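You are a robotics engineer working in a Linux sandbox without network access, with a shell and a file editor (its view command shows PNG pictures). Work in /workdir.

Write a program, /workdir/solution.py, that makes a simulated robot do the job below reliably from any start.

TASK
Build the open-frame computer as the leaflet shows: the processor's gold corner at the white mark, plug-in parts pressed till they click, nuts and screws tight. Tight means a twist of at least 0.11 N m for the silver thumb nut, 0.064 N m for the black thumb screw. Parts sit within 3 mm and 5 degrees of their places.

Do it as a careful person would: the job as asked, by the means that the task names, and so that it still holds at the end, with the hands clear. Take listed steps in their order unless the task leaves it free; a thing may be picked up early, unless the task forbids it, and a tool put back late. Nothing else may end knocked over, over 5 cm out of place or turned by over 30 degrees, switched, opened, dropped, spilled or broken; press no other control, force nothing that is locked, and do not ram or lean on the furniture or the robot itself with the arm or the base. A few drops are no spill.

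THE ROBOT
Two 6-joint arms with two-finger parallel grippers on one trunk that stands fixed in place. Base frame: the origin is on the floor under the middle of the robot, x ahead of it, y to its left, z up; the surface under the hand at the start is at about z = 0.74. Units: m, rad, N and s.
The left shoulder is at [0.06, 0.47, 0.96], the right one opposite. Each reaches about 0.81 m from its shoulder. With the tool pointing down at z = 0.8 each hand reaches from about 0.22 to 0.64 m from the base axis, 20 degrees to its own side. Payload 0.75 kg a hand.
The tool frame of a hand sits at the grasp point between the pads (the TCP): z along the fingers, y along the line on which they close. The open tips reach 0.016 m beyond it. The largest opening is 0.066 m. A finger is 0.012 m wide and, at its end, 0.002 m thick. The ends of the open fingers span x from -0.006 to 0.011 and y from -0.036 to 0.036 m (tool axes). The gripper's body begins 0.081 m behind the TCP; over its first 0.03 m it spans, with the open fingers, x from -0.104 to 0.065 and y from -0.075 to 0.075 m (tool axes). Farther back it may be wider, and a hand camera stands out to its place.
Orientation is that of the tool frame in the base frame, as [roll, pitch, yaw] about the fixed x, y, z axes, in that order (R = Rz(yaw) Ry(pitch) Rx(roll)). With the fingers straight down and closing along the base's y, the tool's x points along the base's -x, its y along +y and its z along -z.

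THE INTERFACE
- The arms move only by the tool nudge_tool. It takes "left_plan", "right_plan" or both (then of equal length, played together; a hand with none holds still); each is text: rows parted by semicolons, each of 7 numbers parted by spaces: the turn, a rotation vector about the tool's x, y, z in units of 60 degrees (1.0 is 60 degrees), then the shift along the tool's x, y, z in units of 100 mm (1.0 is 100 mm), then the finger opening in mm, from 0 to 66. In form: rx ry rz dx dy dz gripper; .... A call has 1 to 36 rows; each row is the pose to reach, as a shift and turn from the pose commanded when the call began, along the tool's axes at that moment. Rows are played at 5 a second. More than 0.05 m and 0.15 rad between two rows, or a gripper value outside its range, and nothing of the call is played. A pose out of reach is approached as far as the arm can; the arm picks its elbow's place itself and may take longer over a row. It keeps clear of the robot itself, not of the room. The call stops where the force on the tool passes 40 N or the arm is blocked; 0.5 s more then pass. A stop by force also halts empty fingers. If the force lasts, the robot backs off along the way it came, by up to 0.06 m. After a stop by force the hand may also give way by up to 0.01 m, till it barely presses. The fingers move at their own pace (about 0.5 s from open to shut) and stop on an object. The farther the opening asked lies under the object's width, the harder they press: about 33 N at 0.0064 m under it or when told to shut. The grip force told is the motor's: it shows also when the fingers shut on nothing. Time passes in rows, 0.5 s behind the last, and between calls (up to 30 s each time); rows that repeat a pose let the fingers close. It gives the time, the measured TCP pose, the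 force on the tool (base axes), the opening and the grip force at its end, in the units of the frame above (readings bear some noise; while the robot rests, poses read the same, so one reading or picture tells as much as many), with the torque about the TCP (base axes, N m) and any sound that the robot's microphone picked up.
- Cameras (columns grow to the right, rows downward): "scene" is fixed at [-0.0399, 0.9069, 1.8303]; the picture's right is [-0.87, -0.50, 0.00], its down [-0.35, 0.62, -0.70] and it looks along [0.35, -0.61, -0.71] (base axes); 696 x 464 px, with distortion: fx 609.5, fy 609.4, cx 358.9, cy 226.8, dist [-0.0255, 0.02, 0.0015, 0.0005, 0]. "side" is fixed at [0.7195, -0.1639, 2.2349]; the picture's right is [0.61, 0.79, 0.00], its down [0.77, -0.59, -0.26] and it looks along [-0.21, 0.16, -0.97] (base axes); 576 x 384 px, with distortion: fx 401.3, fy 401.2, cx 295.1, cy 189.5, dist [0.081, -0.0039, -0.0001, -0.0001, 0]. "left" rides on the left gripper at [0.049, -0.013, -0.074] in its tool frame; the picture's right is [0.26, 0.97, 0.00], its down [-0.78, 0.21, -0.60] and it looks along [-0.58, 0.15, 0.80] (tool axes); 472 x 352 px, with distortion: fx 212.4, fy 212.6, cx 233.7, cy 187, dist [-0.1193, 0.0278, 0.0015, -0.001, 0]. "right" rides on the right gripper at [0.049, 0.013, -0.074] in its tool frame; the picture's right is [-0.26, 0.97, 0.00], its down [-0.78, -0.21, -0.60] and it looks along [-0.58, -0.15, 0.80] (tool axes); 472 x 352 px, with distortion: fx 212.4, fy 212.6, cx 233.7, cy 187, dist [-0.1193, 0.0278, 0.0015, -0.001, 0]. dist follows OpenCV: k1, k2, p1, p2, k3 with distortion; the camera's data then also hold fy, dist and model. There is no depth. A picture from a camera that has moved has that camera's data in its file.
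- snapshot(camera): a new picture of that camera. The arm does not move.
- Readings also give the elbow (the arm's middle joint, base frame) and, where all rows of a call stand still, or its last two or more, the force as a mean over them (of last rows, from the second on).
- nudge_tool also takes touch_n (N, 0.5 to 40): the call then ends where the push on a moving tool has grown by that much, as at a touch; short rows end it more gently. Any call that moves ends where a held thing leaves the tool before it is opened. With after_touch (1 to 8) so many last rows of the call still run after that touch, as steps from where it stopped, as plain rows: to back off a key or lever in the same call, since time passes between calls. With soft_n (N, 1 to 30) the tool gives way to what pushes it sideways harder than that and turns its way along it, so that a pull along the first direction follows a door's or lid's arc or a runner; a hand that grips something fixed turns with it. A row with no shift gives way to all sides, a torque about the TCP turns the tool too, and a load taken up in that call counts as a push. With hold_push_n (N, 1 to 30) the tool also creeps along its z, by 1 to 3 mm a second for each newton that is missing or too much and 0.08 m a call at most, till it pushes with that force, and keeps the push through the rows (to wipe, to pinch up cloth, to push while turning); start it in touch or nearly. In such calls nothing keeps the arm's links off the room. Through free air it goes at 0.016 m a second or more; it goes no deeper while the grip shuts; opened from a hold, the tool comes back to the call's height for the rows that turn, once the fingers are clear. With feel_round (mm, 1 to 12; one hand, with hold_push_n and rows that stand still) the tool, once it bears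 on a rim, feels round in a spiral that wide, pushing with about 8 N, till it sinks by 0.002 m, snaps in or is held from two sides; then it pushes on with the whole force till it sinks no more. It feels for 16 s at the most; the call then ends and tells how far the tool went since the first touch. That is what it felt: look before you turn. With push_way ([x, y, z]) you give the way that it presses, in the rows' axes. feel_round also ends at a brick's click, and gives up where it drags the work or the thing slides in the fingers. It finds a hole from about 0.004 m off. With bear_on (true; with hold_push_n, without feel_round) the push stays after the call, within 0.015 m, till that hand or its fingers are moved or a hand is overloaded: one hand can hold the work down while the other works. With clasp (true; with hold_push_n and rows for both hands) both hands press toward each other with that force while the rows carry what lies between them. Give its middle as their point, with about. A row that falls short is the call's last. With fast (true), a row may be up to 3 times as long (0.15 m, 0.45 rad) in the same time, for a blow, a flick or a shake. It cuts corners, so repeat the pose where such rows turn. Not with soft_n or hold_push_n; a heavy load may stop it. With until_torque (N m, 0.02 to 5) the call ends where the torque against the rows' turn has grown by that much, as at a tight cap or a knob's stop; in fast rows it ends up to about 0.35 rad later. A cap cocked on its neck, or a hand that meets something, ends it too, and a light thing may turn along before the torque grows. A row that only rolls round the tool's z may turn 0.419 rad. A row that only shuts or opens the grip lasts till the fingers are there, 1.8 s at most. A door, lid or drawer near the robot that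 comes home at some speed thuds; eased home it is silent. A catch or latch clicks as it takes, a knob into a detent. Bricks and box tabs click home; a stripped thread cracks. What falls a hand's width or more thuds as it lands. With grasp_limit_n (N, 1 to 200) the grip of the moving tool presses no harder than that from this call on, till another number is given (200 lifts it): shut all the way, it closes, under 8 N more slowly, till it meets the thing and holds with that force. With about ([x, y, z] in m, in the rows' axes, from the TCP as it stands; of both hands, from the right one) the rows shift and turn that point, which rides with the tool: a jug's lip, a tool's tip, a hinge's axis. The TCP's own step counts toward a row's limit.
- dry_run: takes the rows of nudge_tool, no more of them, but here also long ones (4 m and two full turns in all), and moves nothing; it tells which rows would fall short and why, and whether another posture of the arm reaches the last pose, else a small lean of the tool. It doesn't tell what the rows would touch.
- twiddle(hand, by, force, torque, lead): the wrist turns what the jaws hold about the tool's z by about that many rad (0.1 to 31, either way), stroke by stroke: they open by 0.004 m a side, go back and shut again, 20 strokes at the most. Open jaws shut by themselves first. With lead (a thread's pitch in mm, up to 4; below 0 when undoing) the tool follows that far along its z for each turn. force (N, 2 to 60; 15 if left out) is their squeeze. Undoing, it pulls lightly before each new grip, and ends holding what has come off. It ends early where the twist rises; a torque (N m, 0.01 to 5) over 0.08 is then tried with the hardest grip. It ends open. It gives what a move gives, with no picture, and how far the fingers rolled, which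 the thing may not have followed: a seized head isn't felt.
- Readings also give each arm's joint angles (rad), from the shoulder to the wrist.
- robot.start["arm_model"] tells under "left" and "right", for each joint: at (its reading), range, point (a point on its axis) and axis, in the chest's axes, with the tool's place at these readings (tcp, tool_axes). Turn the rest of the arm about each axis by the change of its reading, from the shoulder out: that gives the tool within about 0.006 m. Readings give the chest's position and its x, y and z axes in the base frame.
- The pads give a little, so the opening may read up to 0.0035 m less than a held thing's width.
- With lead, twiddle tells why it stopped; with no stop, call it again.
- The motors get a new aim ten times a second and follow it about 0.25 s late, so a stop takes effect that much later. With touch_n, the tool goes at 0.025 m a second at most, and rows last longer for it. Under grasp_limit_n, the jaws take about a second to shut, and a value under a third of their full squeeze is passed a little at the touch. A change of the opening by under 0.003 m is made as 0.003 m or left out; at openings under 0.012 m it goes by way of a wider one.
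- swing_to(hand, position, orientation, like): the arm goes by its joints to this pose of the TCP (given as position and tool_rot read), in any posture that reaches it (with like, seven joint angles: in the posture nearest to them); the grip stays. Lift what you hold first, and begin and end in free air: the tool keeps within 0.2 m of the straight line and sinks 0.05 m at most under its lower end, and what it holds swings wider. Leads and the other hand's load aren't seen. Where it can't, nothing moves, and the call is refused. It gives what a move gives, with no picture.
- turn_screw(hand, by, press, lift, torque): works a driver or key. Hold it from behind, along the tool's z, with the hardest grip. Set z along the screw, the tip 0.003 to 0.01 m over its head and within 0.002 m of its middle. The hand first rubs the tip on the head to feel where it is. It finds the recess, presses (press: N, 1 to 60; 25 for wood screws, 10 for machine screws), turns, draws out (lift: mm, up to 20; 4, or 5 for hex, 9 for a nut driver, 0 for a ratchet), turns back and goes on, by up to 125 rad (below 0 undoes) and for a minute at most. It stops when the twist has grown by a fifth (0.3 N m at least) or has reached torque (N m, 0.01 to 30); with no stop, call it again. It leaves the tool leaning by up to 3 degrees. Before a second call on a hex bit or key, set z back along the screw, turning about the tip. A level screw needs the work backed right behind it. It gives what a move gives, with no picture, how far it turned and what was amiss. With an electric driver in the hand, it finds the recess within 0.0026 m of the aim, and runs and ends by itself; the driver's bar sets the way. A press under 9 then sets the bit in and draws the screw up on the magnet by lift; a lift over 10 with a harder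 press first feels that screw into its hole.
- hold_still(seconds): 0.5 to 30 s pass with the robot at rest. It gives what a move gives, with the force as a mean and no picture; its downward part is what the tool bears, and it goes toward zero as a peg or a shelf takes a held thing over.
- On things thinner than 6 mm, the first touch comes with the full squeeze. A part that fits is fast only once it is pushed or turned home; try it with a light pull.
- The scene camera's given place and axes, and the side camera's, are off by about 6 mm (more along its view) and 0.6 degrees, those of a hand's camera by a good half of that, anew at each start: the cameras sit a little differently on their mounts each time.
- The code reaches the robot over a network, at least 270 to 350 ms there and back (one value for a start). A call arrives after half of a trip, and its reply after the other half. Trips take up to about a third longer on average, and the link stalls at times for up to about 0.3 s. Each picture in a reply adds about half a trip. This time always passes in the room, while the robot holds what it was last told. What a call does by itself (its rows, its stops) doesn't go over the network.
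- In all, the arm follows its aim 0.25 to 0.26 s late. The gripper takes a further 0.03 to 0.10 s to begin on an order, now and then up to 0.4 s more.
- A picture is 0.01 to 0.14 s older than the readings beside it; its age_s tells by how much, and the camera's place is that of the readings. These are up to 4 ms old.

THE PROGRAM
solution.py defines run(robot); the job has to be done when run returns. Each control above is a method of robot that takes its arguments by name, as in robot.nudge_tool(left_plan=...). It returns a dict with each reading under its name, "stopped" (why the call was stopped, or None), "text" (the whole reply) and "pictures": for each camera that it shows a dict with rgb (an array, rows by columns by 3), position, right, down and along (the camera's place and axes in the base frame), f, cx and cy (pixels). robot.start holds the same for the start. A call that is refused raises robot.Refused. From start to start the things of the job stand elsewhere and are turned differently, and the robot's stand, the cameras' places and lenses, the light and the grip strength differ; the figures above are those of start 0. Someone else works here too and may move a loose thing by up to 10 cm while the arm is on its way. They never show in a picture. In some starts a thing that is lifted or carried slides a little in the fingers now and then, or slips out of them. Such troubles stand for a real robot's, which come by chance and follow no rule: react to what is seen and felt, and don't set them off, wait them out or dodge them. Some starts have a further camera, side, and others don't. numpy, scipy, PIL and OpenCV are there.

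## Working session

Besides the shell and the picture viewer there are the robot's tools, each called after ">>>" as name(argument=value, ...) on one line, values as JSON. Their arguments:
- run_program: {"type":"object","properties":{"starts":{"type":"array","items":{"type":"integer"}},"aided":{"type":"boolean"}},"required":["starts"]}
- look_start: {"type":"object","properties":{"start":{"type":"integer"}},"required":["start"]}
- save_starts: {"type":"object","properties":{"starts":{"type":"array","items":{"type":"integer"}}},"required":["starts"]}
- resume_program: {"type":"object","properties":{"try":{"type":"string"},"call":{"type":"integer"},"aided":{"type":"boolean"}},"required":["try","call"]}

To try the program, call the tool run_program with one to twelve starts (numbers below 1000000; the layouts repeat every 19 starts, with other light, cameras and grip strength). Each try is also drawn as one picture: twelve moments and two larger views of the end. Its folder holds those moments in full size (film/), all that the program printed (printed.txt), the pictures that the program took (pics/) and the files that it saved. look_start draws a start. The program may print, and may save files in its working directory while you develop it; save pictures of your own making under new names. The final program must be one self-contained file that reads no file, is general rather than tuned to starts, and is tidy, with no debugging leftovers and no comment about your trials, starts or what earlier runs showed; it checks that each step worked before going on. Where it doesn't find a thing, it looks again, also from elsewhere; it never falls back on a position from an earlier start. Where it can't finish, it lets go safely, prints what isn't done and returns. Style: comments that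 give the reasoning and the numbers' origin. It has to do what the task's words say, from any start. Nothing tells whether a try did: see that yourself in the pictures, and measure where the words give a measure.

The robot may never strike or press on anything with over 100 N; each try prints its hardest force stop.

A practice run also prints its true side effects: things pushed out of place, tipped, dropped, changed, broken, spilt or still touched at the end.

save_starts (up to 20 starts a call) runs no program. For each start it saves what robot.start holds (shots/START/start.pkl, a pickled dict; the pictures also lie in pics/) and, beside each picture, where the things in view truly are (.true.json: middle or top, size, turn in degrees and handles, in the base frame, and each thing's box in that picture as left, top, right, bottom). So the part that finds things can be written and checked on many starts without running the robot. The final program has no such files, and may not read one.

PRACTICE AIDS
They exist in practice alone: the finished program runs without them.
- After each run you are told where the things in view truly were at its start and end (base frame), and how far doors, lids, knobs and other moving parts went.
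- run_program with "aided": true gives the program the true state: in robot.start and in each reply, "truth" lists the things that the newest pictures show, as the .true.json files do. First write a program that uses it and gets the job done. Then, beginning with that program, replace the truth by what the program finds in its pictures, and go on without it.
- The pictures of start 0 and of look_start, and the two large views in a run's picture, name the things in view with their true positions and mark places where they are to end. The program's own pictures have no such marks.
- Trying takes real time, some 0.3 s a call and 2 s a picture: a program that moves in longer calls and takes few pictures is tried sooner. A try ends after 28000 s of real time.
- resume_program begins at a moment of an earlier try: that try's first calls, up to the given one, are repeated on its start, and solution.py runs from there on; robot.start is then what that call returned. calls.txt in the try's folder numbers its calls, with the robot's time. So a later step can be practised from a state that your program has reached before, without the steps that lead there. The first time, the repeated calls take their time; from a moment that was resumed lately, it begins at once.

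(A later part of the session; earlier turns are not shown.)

```bash
cd /workdir; . ./env.sh; ls; wc -l src/*.py dev/*.py; cat env.sh
```

```text
dev
env.sh
pics
runs
shots
show_true.py
solution.py
src
start0
states
   294 src/a_geom.py
    16 src/b_mat.py
   206 src/c_parts.py
   356 src/d_vision.py
    61 src/e_filter.py
   170 src/f_arm.py
    83 src/g_bench.py
   202 src/h_moves.py
   216 src/i_find.py
   261 src/j_hand.py
   225 src/k_build.py
    46 dev/arm0.py
    10 dev/build.py
    10 dev/crop.py
    38 dev/e1.py
    30 dev/e2.py
    13 dev/e3.py
    23 dev/e4.py
    27 dev/e5.py
    96 dev/fitm.py
    16 dev/ident.py
    49 dev/kin.py
    20 dev/logs.py
    18 dev/mock.py
    20 dev/refit.py
    29 dev/replay.py
    23 dev/sagfit.py
    14 dev/sheet.py
    39 dev/show.py
    13 dev/t2.py
    22 dev/tie.py
    39 dev/util.py
    52 dev/wrap.py
    18 dev/x1.py
    85 dev/x2.py
    14 dev/x3.py
    33 dev/x4.py
  2887 total
export OMP_NUM_THREADS=1 OPENBLAS_NUM_THREADS=1 PYTHONPATH=/workdir/dev:$PYTHONPATH
```

```bash
cd /workdir; cat src/a_*.py src/b_*.py
```

```text
import collections
import contextlib
import functools
import itertools

import cv2
import numpy as np
from scipy.ndimage import gaussian_filter1d, map_coordinates
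from scipy.spatial import ConvexHull
from scipy.spatial.transform import Rotation

MM = 0.001
DEG = np.pi / 180
X, Y, Z = np.eye(3)
RANDOM = np.random.default_rng(0)
TABLE = 0.74


# ----------------------------------------------------------------------------------------------
# Poses: 4 x 4 matrices in metres. A small change of a pose is six numbers, a shift and a
# rotation vector, both in the parent's axes and about the pose's own origin.
# ----------------------------------------------------------------------------------------------

def norm(v):
    return float(np.linalg.norm(v))


def unit(v):
    return np.asarray(v, float) / norm(v)


def turn(w):
    return Rotation.from_rotvec(np.array(w, float)).as_matrix()


def turn_of(R):
    return Rotation.from_matrix(R).as_rotvec()


def spin(axis, angle):
    """Rotation matrices about a coordinate axis, for one angle or an array of them."""
    R = np.zeros(np.shape(angle) + (3, 3))
    i, j = (axis + 1) % 3, (axis + 2) % 3
    R[..., axis, axis] = 1
    R[..., i, i] = R[..., j, j] = np.cos(angle)
    R[..., j, i], R[..., i, j] = np.sin(angle), -np.sin(angle)
    return R


def rx(degrees):
    return spin(0, degrees * DEG)


def ry(degrees):
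    return spin(1, degrees * DEG)


def rz(degrees):
    return spin(2, degrees * DEG)


def pose(R=np.eye(3), p=(0, 0, 0)):
    T = np.zeros(np.broadcast_shapes(np.shape(R)[:-2], np.shape(p)[:-1]) + (4, 4))
    T[..., :3, :3], T[..., :3, 3], T[..., 3, 3] = R, p, 1
    return T


def at(x, y, z, R=np.eye(3)):
    """A pose whose place is given in millimetres."""
    return pose(R, np.array([x, y, z]) * MM)


def inv(T):
    back = T[..., :3, :3].swapaxes(-1, -2)
    return pose(back, -(back @ T[..., :3, 3:])[..., 0])


def apply(T, points):
    """One point or several, carried by one pose or by each of several."""
    turned = np.asarray(points) @ T[..., :3, :3].swapaxes(-1, -2)
    return turned + (T[..., :3, 3] if np.ndim(points) == 1 else T[..., None, :3, 3])


def moved(T, shift):
    return pose(T[..., :3, :3], T[..., :3, 3] + shift)


def turned(T, w, centre):
    """The pose after a turn about a point."""
    return pose(turn(w), centre) @ moved(T, -np.asarray(centre))


def changed(T, d):
    return pose(turn(d[..., 3:]) @ T[..., :3, :3], T[..., :3, 3] + d[..., :3])


def change(A, B):
    """The change that takes pose A to pose B."""
    return np.r_[B[:3, 3] - A[:3, 3], turn_of(B[:3, :3] @ A[:3, :3].T)]


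def lever(r):
    """Carries a small change to a point that lies r away on the same rigid body."""
    A = np.eye(6)
    A[:3, 3:] = [[0, r[2], -r[1]], [-r[2], 0, r[0]], [r[1], -r[0], 0]]
    return A


def both(R):
    return np.kron(np.eye(2), R)


def spread(shift, angle):
    """The covariance of a pose from standard deviations in mm and degrees (one or three each)."""
    return np.diag(np.r_[np.ones(3) * shift * MM, np.ones(3) * angle * DEG] ** 2)


def angle_between(a, b):
    return float(np.arccos(np.clip(unit(a) @ unit(b), -1, 1)))


def aligning(a, b):
    """The smallest rotation that takes direction a to direction b."""
    return Rotation.align_vectors([b], [a])[0].as_matrix()


# ----------------------------------------------------------------------------------------------
# Shapes: every thing is a list of convex solids, each the hull of its corners (mm) and a material.
# ----------------------------------------------------------------------------------------------

def box(material, x, y, z):
    """Each of x, y, z is a range, or a half width about zero."""
    spans = [(-s, s) if np.isscalar(s) else s for s in (x, y, z)]
    return [(np.array(list(itertools.product(*spans)), float), material)]


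def prism(material, outline, span, axis=2):
    """A convex outline in the other two axes, drawn out along one axis."""
    return [(np.array([np.insert(np.array(p, float), axis, h) for h in span for p in outline]), material)]


def rod(material, centre, radius, span, axis=2, end_radius=None, sides=16):
    """A cylinder, or with end_radius a cone."""
    a = (np.arange(sides) + 0.5) * 2 * np.pi / sides
    ring = np.c_[np.cos(a), np.sin(a)] / np.cos(np.pi / sides) ** 0.5
    radii = radius, radius if end_radius is None else end_radius
    return [(np.vstack([np.insert(ring * r + centre, axis, h, axis=1) for r, h in zip(radii, span)]), material)]


def placed(solids, *shifts):
    return [(points + shift, material) for shift in shifts for points, material in solids]


def mirrored(solids, *axes):
    for axis in axes:
        solids = solids + [(points * np.where(np.arange(3) == axis, -1, 1), m) for points, m in solids]
    return solids


def fence(material, x, y, wall, z):
    """Four walls round a pocket of these half widths."""
    return mirrored(box(material, (x, x + wall), y + wall, z), 0) + mirrored(box(material, x, (y, y + wall), z), 1)


def thinned(points, spacing):
    return points[np.unique(np.floor(points / spacing + 0.37).astype(int), axis=0, return_index=True)[1]]


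class Shape:
    """Solids prepared for ray casting, distance tests and edge tracking."""
    REACH, GRID = 30 * MM, 2.5 * MM  # of the table of distances

    def __init__(self, solids):
        self.solids, self.corners = solids, [points * MM for points, _ in solids]
        self.material = np.array([MATERIAL[m] for _, m in solids])
        self.points = np.vstack(self.corners)
        self.low = np.array([c.min(0) for c in self.corners])
        self.high = np.array([c.max(0) for c in self.corners])
        self.centre = (self.low.min(0) + self.high.max(0)) / 2
        self.radius = norm(self.high.max(0) - self.centre)
        planes, edges, skin, first = [], [], [], 0
        for k, corners in enumerate(self.corners):
            hull = ConvexHull(corners)
            eq = hull.equations
            planes.append(eq[np.unique(eq.round(5), axis=0, return_index=True)[1]])
            for i, j in zip(*np.nonzero(hull.neighbors > np.arange(len(eq))[:, None])):
                other = hull.neighbors[i, j]
                if eq[i, :3] @ eq[other, :3] < 0.9999:
                    edges.append((*(np.delete(hull.simplices[i], j) + first), k, *eq[i, :3], *eq[other, :3]))
            skin += [(*corners[s].ravel(), *e[:3], k) for s, e in zip(hull.simplices, eq)]
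            first += len(corners)
        most = max(len(p) for p in planes)
        self.planes = np.array([p[np.arange(most) % len(p)] for p in planes], np.float32)
        self.skin = np.array(skin)
        self.sample_edges(np.array(edges))

    def sample_edges(self, edges, step=1.5 * MM):
        """Points along the edges; the golden-ratio rank thins them evenly at any viewing distance."""
        ends = edges[:, :2].astype(int)
        along = self.points[ends[:, 1]] - self.points[ends[:, 0]]
        length = np.linalg.norm(along, axis=1)
        count = np.clip(np.round(length / step), 1, 200).astype(int)
        e = np.repeat(np.arange(len(edges)), count)
        share = np.concatenate([(np.arange(n) + 0.5) / n for n in count])
        point = self.points[ends[e, 0]] + along[e] * share[:, None]
        bare = self.distance(point, MM) > -0.05 * MM
        e = e[bare]
        self.edge_ends, self.edge_share, self.edge_point = ends[e], share[bare], point[bare]
        self.edge_step = (along / count[:, None])[e]
        self.edge_faces = edges[e, 3:].reshape(-1, 2, 3)
        self.edge_solid = edges[e, 2].astype(int)
        self.edge_rank = np.arange(len(e)) * 0.618034 % 1

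    def surface(self, count):
        """Random points of the outer surface: places, normals, materials and the area each stands for."""
        corners = self.skin[:, :9].reshape(-1, 3, 3)
        area = np.linalg.norm(np.cross(corners[:, 1] - corners[:, 0], corners[:, 2] - corners[:, 0]), axis=1) / 2
        k = np.searchsorted(np.cumsum(area), (np.arange(count) + 0.5) / count * area.sum())
        point = np.einsum('nk,nkd->nd', np.random.default_rng(1).dirichlet(np.ones(3), count), corners[k])
        normal = self.skin[k, 9:12]
        bare = self.distance(point + normal * 0.1 * MM, MM) > 0
        return point[bare], normal[bare], self.material[self.skin[k[bare], 12].astype(int)], area.sum() / count

    def distance(self, points, reach):
        """How far each point is outside the shape (negative inside), up to reach."""
        result = np.full(len(points), reach)
        close = np.nonzero(((points > self.low.min(0) - reach) & (points < self.high.max(0) + reach)).all(1))[0]
        if len(close):
            p = points[close].astype(np.float32)
            near = np.ones((len(p), len(self.low)), bool)
            for a in range(3):
                near &= (p[:, a, None] > self.low[:, a] - reach) & (p[:, a, None] < self.high[:, a] + reach)
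            i, k = np.nonzero(near)
            planes = self.planes[k]
            np.minimum.at(result, close[i], (np.einsum('nfd,nd->nf', planes[..., :3], p[i]) + planes[..., 3]).max(1))
        return result

    def field(self):
        """The same distances on a grid, for testing many poses at once."""
        low, high = self.low.min(0) - self.REACH, self.high.max(0) + self.REACH
        grid = max(self.GRID, self.radius / 100)
        axes = [np.arange(a, b + grid, grid, dtype=np.float32) for a, b in zip(low, high)]
        field = np.full([len(a) for a in axes], self.REACH, np.float32)
        for planes, a, b in zip(self.planes, self.low - self.REACH, self.high + self.REACH):
            window = tuple(slice(*np.searchsorted(axes[k], [a[k], b[k]])) for k in range(3))
            x, y, z = np.ix_(*(axis[w] for axis, w in zip(axes, window)))
            outside = functools.reduce(np.maximum, (p[0] * x + p[1] * y + p[3] + p[2] * z
                                                    for p in np.unique(planes, axis=0)))
            np.minimum(field[window], outside, out=field[window])
        return field, low, grid

    def gap(self, points):
        field, low, grid = self.field
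        cells = (points.reshape(-1, 3) - low) / grid
        return map_coordinates(field, cells.T, order=1, cval=self.REACH).reshape(points.shape[:-1])

    def outline(self):
        return self.points[ConvexHull(self.points).vertices]

    def samples(self):
        """Surface points as from surface, then 60 directions and which points each of them sees."""
        points, normals, materials, area = self.surface(150 if self.radius < 0.03 else 420)
        k = np.arange(60) + 0.5
        ways = spin(2, k * 2.39996) @ spin(1, np.arccos(1 - k / 30)) @ Z
        visible = np.ones((len(ways), len(points)), bool)
        for row, eye in zip(visible, self.centre + ways * 5 * self.radius):
            hit, depth, *_ = self.cast(eye, points + normals * 0.3 * MM - eye)
            row[hit[depth < 1]] = False
        return points, normals, materials, area, ways, visible

    def cloud(self, spacing):
        """Points on the corners, edges and faces, about that far apart."""
        return thinned(np.vstack([self.points, self.edge_point, self.surface(4000)[0]]), spacing)

    def cast(self, eye, rays):
        """First hits of rays from one point: which rays hit, how far along, the solid and the normal."""
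        rays = rays.astype(np.float32)
        with np.errstate(divide='ignore', invalid='ignore'):
            enter, leave = np.float32(0), np.float32(np.inf)
            for a in range(3):
                t0, t1 = ((end[:, a] - eye[a]).astype(np.float32) / rays[:, a, None] for end in (self.low, self.high))
                enter, leave = np.maximum(enter, np.minimum(t0, t1)), np.minimum(leave, np.maximum(t0, t1))
            i, k = np.nonzero(enter <= leave)
            slope = np.einsum('nfd,nd->nf', self.planes[k, :, :3], rays[i])
            t = -(self.planes[..., :3] @ eye + self.planes[..., 3]).astype(np.float32)[k] / slope
        entries = np.where(slope < 0, t, -np.inf)
        enter, leave = entries.max(1), np.where(slope >= 0, t, np.inf).min(1)
        hits = np.nonzero((enter <= leave) & (enter > 0))[0]
        hits = hits[np.lexsort((enter[hits], i[hits]))]
        hits = hits[np.unique(i[hits], return_index=True)[1]]
        return i[hits], enter[hits], k[hits], self.planes[k[hits], entries[hits].argmax(1), :3]
# Materials, as measured in the hands' pictures on faces that look up: log brightness, redness and
# yellowness (see opponent), how much the first and the other two vary, and whether the material
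# mirrors its surroundings, in which case an edge on it may go from light to dark either way.
MATERIALS = dict(
    unknown=(4.4, 0.12, 0.35, 0.6, 0.3, 1), hand=(3.4, 0.12, 0.33, 0.35, 0.09, 0), wood=(4.85, 0.23, 0.68, 0.25, 0.07, 0),
    mat=(4.35, -0.06, -0.01, 0.28, 0.06, 0), board=(4.05, -0.28, 0.19, 0.28, 0.11, 0), metal=(4.65, 0.08, 0.27, 0.4, 0.11, 1),
    white=(4.88, 0.06, 0.22, 0.33, 0.07, 0), black=(3.55, 0.08, 0.2, 0.35, 0.09, 0), grey=(4.0, 0.05, 0.17, 0.35, 0.08, 0),
    gold=(4.3, 0.35, 1.35, 0.4, 0.22, 0), blue=(4.03, -0.09, -0.35, 0.25, 0.1, 0), navy=(3.85, -0.58, -0.82, 0.3, 0.25, 0),
    red=(3.72, 1.5, 1.05, 0.3, 0.28, 0), orange=(4.5, 0.79, 1.22, 0.25, 0.2, 0), teal=(4.45, -0.7, -0.13, 0.3, 0.22, 0),
    purple=(4.05, 0.48, -0.29, 0.25, 0.18, 0), copper=(4.2, 0.7, 1.35, 0.35, 0.22, 0), fins=(4.25, 0.1, 0.27, 0.45, 0.13, 1),
    sky=(4.3, -0.25, -0.1, 0.36, 0.22, 0))
MATERIAL = {name: k for k, name in enumerate(MATERIALS)}
COLOUR, SCATTER, SHINY = np.split(np.array(list(MATERIALS.values()), np.float32), [3, 5], axis=1)
SHINY = SHINY[:, 0] > 0
```

```bash
cd /workdir; cat src/c_*.py
```

```text
# ----------------------------------------------------------------------------------------------
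# The things. Sizes (mm) are measured from close pictures. Each is drawn as it stands in the
# finished computer: x away from the robot, the cards' rail toward -y, the origin at its foot.
# ----------------------------------------------------------------------------------------------

def slot(length, inner, outer, top):
    """A white slot along y."""
    return fence('white', inner, length - 2, outer - inner, (18.7, top)) + box('grey', inner, length - 2, (18.7, 20.7))


def crosswise(solids):
    return [(points[:, [1, 0, 2]], material) for points, material in solids]


def bracket(y):
    """A card's metal end plate, and the tab on it whose screw hole lies at y."""
    return placed(box('metal', (-1.8, 18.2), (-9.5, 12.5), (104.5, 106)) + box('metal', (-1.8, 18.2), (12.5, 13.5), (8.4, 106))
                  + rod('black', (8.1, 0), 2.8, (104.4, 106.1), sides=12), (0, y, 0))


def fan_housing(sides=24):
    """A square with a round hole, cut into convex pieces."""
    a = np.arange(sides + 1) * 2 * np.pi / sides
    way = np.c_[np.cos(a), np.sin(a)]
    inner, outer = way * 43.1 + (0, 46), way / np.abs(way).max(1, keepdims=True) * 46 + (0, 46)
    return sum((prism('white', [*inner[k:k + 2], *outer[k:k + 2]], (-12.5, 12.5), axis=0) for k in range(sides)), [])


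def cradle(thickness):
    """Two posts that hold a card upright."""
    return box('mat', (-7.2, -4.5), 6, (6, 43)) + box('mat', (thickness + 1, thickness + 4), 6, (6, 43))


# The frame's origin lies on the table under the middle of the processor's socket.
FRAME = Shape(
    box('metal', (-78.9, 183), (-139.8, 184.4), (0, 8.8)) + box('board', (-69.2, 173), (-101.4, 141.5), (10.4, 18.7))
    + box('grey', 23.5, 23.5, (18.7, 21.2)) + box('gold', 17.8, 17.8, (21.2, 21.4))
    + mirrored(box('white', (20.7, 23.6), (11.7, 23.6), (21.2, 24)) + box('white', (11.7, 20.7), (20.7, 23.6), (21.2, 24)), 0, 1)
    + mirrored(rod('metal', (0, 44), 5.4, (18.7, 23.6)) + rod('metal', (0, 44), 1.9, (23, 36.7), sides=12), 1)
    + prism('white', [(-39, 39), (-21.1, 39), (-39, 21.1)], (18.7, 18.9))
    + placed(rod('white', (-43.9, 30), 2.8, (18.7, 23.8), sides=12) + box('grey', (-62.7, -52.7), (25, 35.1), (18.7, 23.8)),
             *[(0, -13 * k, 0) for k in range(7)])
    + placed(box('blue', 11.1, 39.6, (18.7, 21.3))
             + mirrored(box('black', 14.4, (41.2, 43.3), (18.7, 24.7))
                        + mirrored(box('black', (11.5, 14.4), (30, 41.2), (18.7, 24.7)), 0), 1), (53, 0, 0))
    + placed(slot(48, 2.8, 4.3, 25.8), (90, -8, 0)) + placed(slot(16.1, 2.8, 4.3, 25.8), (153, -39.8, 0))
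    + placed(crosswise(slot(69.3, 2, 4.5, 24.7)) + mirrored(box('white', (67.2, 69.8), 1.2, (18.7, 33.9)), 0),
             (5, 92.2, 0), (5, 118.2, 0))
    + box('metal', (114.6, 155.1), (85.2, 125.2), (18.7, 23.3)) + box('metal', (-62, 44.9), (-102.7, -81.6), (18.7, 45.6))
    + placed(fence('black', 36.3, 4.7, 3.6, (9, 29.4)), (115, 166.1, 0))
    + box('metal', (67, 183), (-128.5, -106.7), (111.3, 123))
    + placed(box('metal', 5.7, 6.5, (9, 111.3)), (74, -117.6, 0), (176.8, -117.6, 0))
    + placed(rod('black', (0, -116.6), 2, (123, 123.1), sides=12), (98, 0, 0), (160.5, 0, 0))
    + placed(rod('white', (0, 0), 3.4, (18.7, 19.2), sides=12), *itertools.product((-62.8, 69.8, 166.7), (-69.8, 135.1), [0])))

LEFT_TRAY = Shape(
    box('mat', 150, 115, (0, 6)) + placed(box('mat', 12, 12, (6, 14)), (-115, 55, 0))
    + placed(fence('mat', 13.8, 47.6, 2.2, (6, 17.2)), (10, 50, 0)) + placed(fence('mat', 17.8, 18.5, 2, (6, 13)), (114.5, 50, 0))
    + placed(fence('mat', 36.5, 4.8, 2, (6, 26.4)), (100, -75, 0))
    + placed(mirrored(box('mat', 14.5, (41.5, 43.5), (6, 9)) + mirrored(box('mat', (12.5, 14.5), (31, 41.5), (6, 9)), 0), 1), (-55, 55, 0))
    + placed(fence('mat', 68.8, 1.8, 1.8, (6, 15.2)), (-50, -40, 0), (-50, -88, 0)))

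RIGHT_TRAY = Shape(
    box('mat', 150, 115, (0, 6)) + placed(box('mat', 11.8, 34.8, (6, 17)), (-115.8, -55, 0))
    + placed(rod('mat', (0, 0), 1.6, (6, 13.5), sides=8), (-120, 85, 0), (-120, 35, 0))
    + placed(box('mat', 16, 30, (6, 14)), (-50, 45, 0))
    + placed(cradle(12.6), (20.1, -59.8, 0), (20.1, 25.5, 0)) + placed(cradle(33.9), (90.6, -56.9, 0), (90.6, 82.8, 0)))

PROCESSOR = Shape(
    box('board', 20, 20, (0, 1.8)) + prism('gold', [(-20, 20), (-20, 10), (-10, 20)], (0.5, 1.9))
    + prism('metal', [(17.1, 17.1), (17.1, -17.1), (-17.1, -17.1), (-17.1, 10.4), (-10.4, 17.1)], (1.6, 5)))

SOCKET_FRAME = Shape(mirrored(box('red', (18.5, 27), 55, (0, 6)), 0)
                     + mirrored(box('red', 18.5, (18.5, 55), (0, 6)) + rod('black', (0, 44), 2.6, (5, 6.1), sides=12), 1))

NUT = Shape(rod('metal', (0, 0), 8.7, (3.2, 14)) + rod('metal', (0, 0), 5.8, (0, 3.2), end_radius=8.7)
            + rod('black', (0, 0), 2.1, (-0.1, 14.1), sides=12))

SHIELD = Shape(box('gold', 11, 40, (0, 5.5)) + placed(box('gold', 1, 40, (5.5, 13)), *[(5 * k, 0, 0) for k in range(-2, 3)]))

MEMORY = Shape(box('board', 66.6, 0.8, (0, 35.3)) + box('navy', 62.1, 3.5, (9.4, 39.3)) + box('white', 51, 3.4, (39.3, 39.5)))

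COOLER = Shape(
    box('fins', 22, 46, (34, 119)) + box('grey', 22, 46, (119, 120.5)) + box('copper', 17, 17, (0, 12))
    + placed(mirrored(rod('copper', (0, 26), 3, (120.5, 122), sides=12) + rod('copper', (0, 26), 2.8, (22.6, 34), sides=8)
                      + prism('copper', [(14, 12), (15.2, 10.5), (28.8, 22.6), (23.2, 24.6)], (-2.8, 2.8), axis=0), 1),
             (-11, 0, 0), (0, 0, 0), (11, 0, 0))
    + mirrored(box('black', (-51, -12), (46.5, 49.5), (28, 63)) + box('black', (-51, -22), (36, 46.5), (28, 31))
               + box('black', (-51, -49), (39, 46.5), (31, 63)), 1))

FAN = Shape(fan_housing() + rod('white', (0, 46), 16.9, (-11.3, 12.5), axis=0) + rod('sky', (0, 46), 42, (-6.2, 2.5), axis=0))

SOUND_CARD = Shape(bracket(-76.8) + box('teal', (-2.8, -0.8), (-57.4, 47.9), (16.7, 79)) + box('gold', 0.85, 12.5, (0, 8.6))
                   + box('black', 0.8, (-63.3, 49.6), (8.6, 80.5)) + box('teal', (0.8, 12.4), (-60.6, 49.6), (13, 80.5)))

GRAPHICS_CARD = Shape(
    bracket(-108.6) + box('orange', (-3, -0.8), (-89.4, 74.6), (16.8, 104.8)) + box('black', 0.8, (-95.1, 75.5), (8.6, 106))
    + box('orange', (0.8, 33.6), (-92.2, 75.5), (12.8, 105.5)) + box('gold', 0.85, 45, (0, 8.6))
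    + rod('black', (0, 59.3), 39.9, (30, 33.7), axis=0, sides=24) + rod('orange', (0, 59.3), 15.3, (30, 33.9), axis=0))

SCREW = Shape(rod('black', (0, 0), 7, (13, 23)) + rod('black', (0, 0), 4, (10, 13), sides=12)
              + rod('metal', (0, 0), 2, (0, 10), sides=12))

DISK = Shape(box('purple', 35, 3.5, (0, 100)) + box('white', 27.6, 3.6, (37.2, 88.5)))

# Two bystanders that are tall enough to be in the way: an A3 sheet that leans back by 30 degrees, and a cloth.
LEAFLET = Shape(prism('white', [(0, 0), (148, 257), (152, 255), (150, 0)], (-212, 212), axis=1))
CLOTH = Shape(rod('teal', (0, 0), 105, (0, 45)) + rod('teal', (0, 0), 105, (45, 90), end_radius=60))

# In the base frame: the table, and the plate that the arms stand on with their two pedestals.
TABLE_TOP = Shape(box('wood', (200, 1050), 800, (700, 740)))
STAND = Shape(box('hand', (-50, 188), 640, (740, 832))
              + mirrored(rod('hand', (60, 470), 110, (832, 850)) + rod('hand', (60, 470), 65, (850, 990)), 1))

# The hand in its tool frame; the finger is drawn shut, on the +y side.
FINGER = ([(np.array([(-1.1, 0, 16), (9.3, 0, 16), (-1.1, 0.2, 16), (9.3, 0.2, 16), (-22.9, 6, -45), (26.5, 6, -45),
                      (20.6, 28.7, -45), (-19, 28.7, -45)]), 'hand')]
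          + rod('hand', (16.7, -51.4), 11.5, (6.1, 24.7), axis=1) + box('hand', (-23, 22), (6.5, 25), (-81, -45)))
TIP = Z * 16 * MM
PAD = box('hand', (-6, 10), (0, 3), (8, 16))
BODY = Shape(box('hand', (-20, 25), 76, (-104, -80)) + box('hand', (25, 68), 30, (-100, -70))
             + box('hand', (-32, 17), 22, (-130, -82)) + box('hand', (-110, -32), 27, (-138, -95))
             + rod('hand', (0, 0), 33, (-230, -130), sides=8))


@functools.lru_cache(maxsize=8)
def fingers(opening_mm):
    return Shape(mirrored(placed(FINGER, (0, opening_mm / 2, 0)), 1))


# hand is the hand's pose in the part's frame as it shuts, carried the same once the part is off the table.
Grip = collections.namedtuple('Grip', 'hand carried width price')


def pinch(point, across, width, way=-Z, swing=45, beyond=6, price=0.0):
    """Grips on a point (mm) that close along across, and come along way or up to swing degrees off it.

    The tips reach beyond mm past the point.
    """
    grips = []
    for angle, side in itertools.product(np.arange(-swing, swing + 1, 7.5), (1, -1)):
        y, z = side * unit(across), turn(unit(across) * angle * DEG) @ unit(way)
        hand = pose(np.c_[np.cross(y, z), y, z], np.array(point) * MM) @ at(0, 0, beyond - 16)
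        if beyond == 0:  # Then it is the corners of a leaning hand's tips that come down to the point.
            hand = moved(hand, -unit(way) * max(np.array([-6, 6]) * (hand[:3, 0] @ unit(way))) * MM)
        grips.append(Grip(hand, hand, width * MM, price + (angle / 40) ** 2))
    return grips


def all_round(grips):
    return [grip._replace(hand=hand, carried=hand) for yaw in range(0, 180, 15) for grip in grips
            for hand in [pose(rz(yaw)) @ grip.hand]]


def dangling(point, centre, across, width, ways, beyond, leans=(0,)):
    """Grips so far from the centre of mass that the part swings down under them when it is lifted.

    On a thin tab the hand may also lean out of its plane.
    """
    down = np.subtract(centre, point) * (1 - np.abs(across))
    hung = itertools.cycle(pinch(point, across, width, down, 0, beyond))
    grips = zip((grip for way in ways for grip in pinch(point, across, width, way, 45, beyond, 1.0)), hung)
    return [Grip(turned(grip.hand, grip.hand[:3, 0] * lean * DEG, np.array(point) * MM), last.hand, grip.width,
                 grip.price + (lean / 15) ** 2) for grip, last in grips for lean in leans]


class Part:
    """A kind of thing.

    rests are its own directions that may point up when it lies loose, stands those in which it
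    may be set down to change the grip, and likes the turns that leave it as it was.
    """

    def __init__(self, shape, mass=0.0, rests=(Z,), stands=(Z,), centre=None, grips=(), likes=(), round=False):
        self.shape, self.mass, self.loose, self.round = shape, mass, mass > 0, round
        self.rests, self.stands, self.grips = np.array(rests), stands, grips
        self.centre = shape.centre if centre is None else np.array(centre) * MM
        self.likes = np.array([np.eye(4), *(turned(np.eye(4), w, shape.centre) for w in likes)])

    def cloud(self):
        return self.shape.cloud(max(3 * MM, self.shape.radius / 11))


HALF_TURN = [Z * np.pi]
PARTS = {
    'frame': Part(FRAME), 'left tray': Part(LEFT_TRAY), 'right tray': Part(RIGHT_TRAY),
    'leaflet': Part(LEAFLET), 'cloth': Part(CLOTH, round=True),
    'processor': Part(PROCESSOR, 0.03, grips=pinch((0, 0, 1.4), X, 37, beyond=0) + pinch((0, 0, 1.4), Y, 37, beyond=0)),
    'socket frame': Part(SOCKET_FRAME, 0.03, grips=pinch((0, 0, 3), X, 54, beyond=4) + pinch((0, 0, 1.4), X, 54, beyond=0, price=1),
                         likes=HALF_TURN),
    'nut': Part(NUT, 0.02, (Z, X), grips=all_round(pinch((0, 0, 8.6), X, 17.4, swing=60, beyond=4)), round=True),
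    'heat shield': Part(SHIELD, 0.03, (Z, X), grips=pinch((0, 0, 8), X, 22, beyond=4), likes=HALF_TURN),
    'memory': Part(MEMORY, 0.04, (Z, Y), (), grips=pinch((0, 0, 28), Y, 7, beyond=10), likes=HALF_TURN),
    'cooler': Part(COOLER, 0.3, (unit([0.89, 0, -0.45]), Z, Y, -Y, -X, -Z, unit([0.64, 0, 0.77])), (Y, -Y, -Z, Z), (0, 0, 68),
                   pinch((0, 0, 100), X, 44, beyond=12) + pinch((0, 0, 50), X, 44, Z, 30, 12, 0.5)
                   + pinch((0, 20, 84), X, 44, -Y, 45, 12, 0.5) + pinch((0, -20, 84), X, 44, Y, 45, 12, 0.5)
                   + dangling((0, 0, 5), (0, 0, 68), Y, 34, [unit([-1, 0, 0.5])], 5)),
    'fan': Part(FAN, 0.08, (Z, X, -X), grips=pinch((0, 0, 88), X, 25, beyond=4), likes=[X * np.pi / 2 * k for k in (1, 2, 3)]),
    'sound card': Part(SOUND_CARD, 0.1, (Z, X, -X, -Y), (-Y,), (5, -10, 48), pinch((4.8, -5, 64), X, 15.2, beyond=12)
                       + dangling((8.5, -77.5, 105.2), (5, -10, 48), Z, 1.5, [X, -X], 5, (-20, 0, 20))),
    'graphics card': Part(GRAPHICS_CARD, 0.3, (X, -X, Z, -Y, unit([1, 0, 1]), unit([-1, 0, 1]), unit([-1, 0, 2])), (-Y,), (15, -10, 58),
                          pinch((15.3, -8, 85), X, 36.6, beyond=12) + pinch((15.3, -32, 82), X, 36.6, beyond=12, price=0.5)
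                          + dangling((8.5, -109.3, 105.2), (15, -10, 58), Z, 1.5, [X, -X], 5, (-20, 0, 20))),
    'screw': Part(SCREW, 0.01, (X, Z, -Z), (X,), grips=all_round(pinch((0, 0, 18), X, 14, swing=60, beyond=3)), round=True),
    'disk': Part(DISK, 0.06, (Z, Y), (), grips=pinch((0, 0, 82), Y, 7, beyond=12), likes=HALF_TURN)}
```

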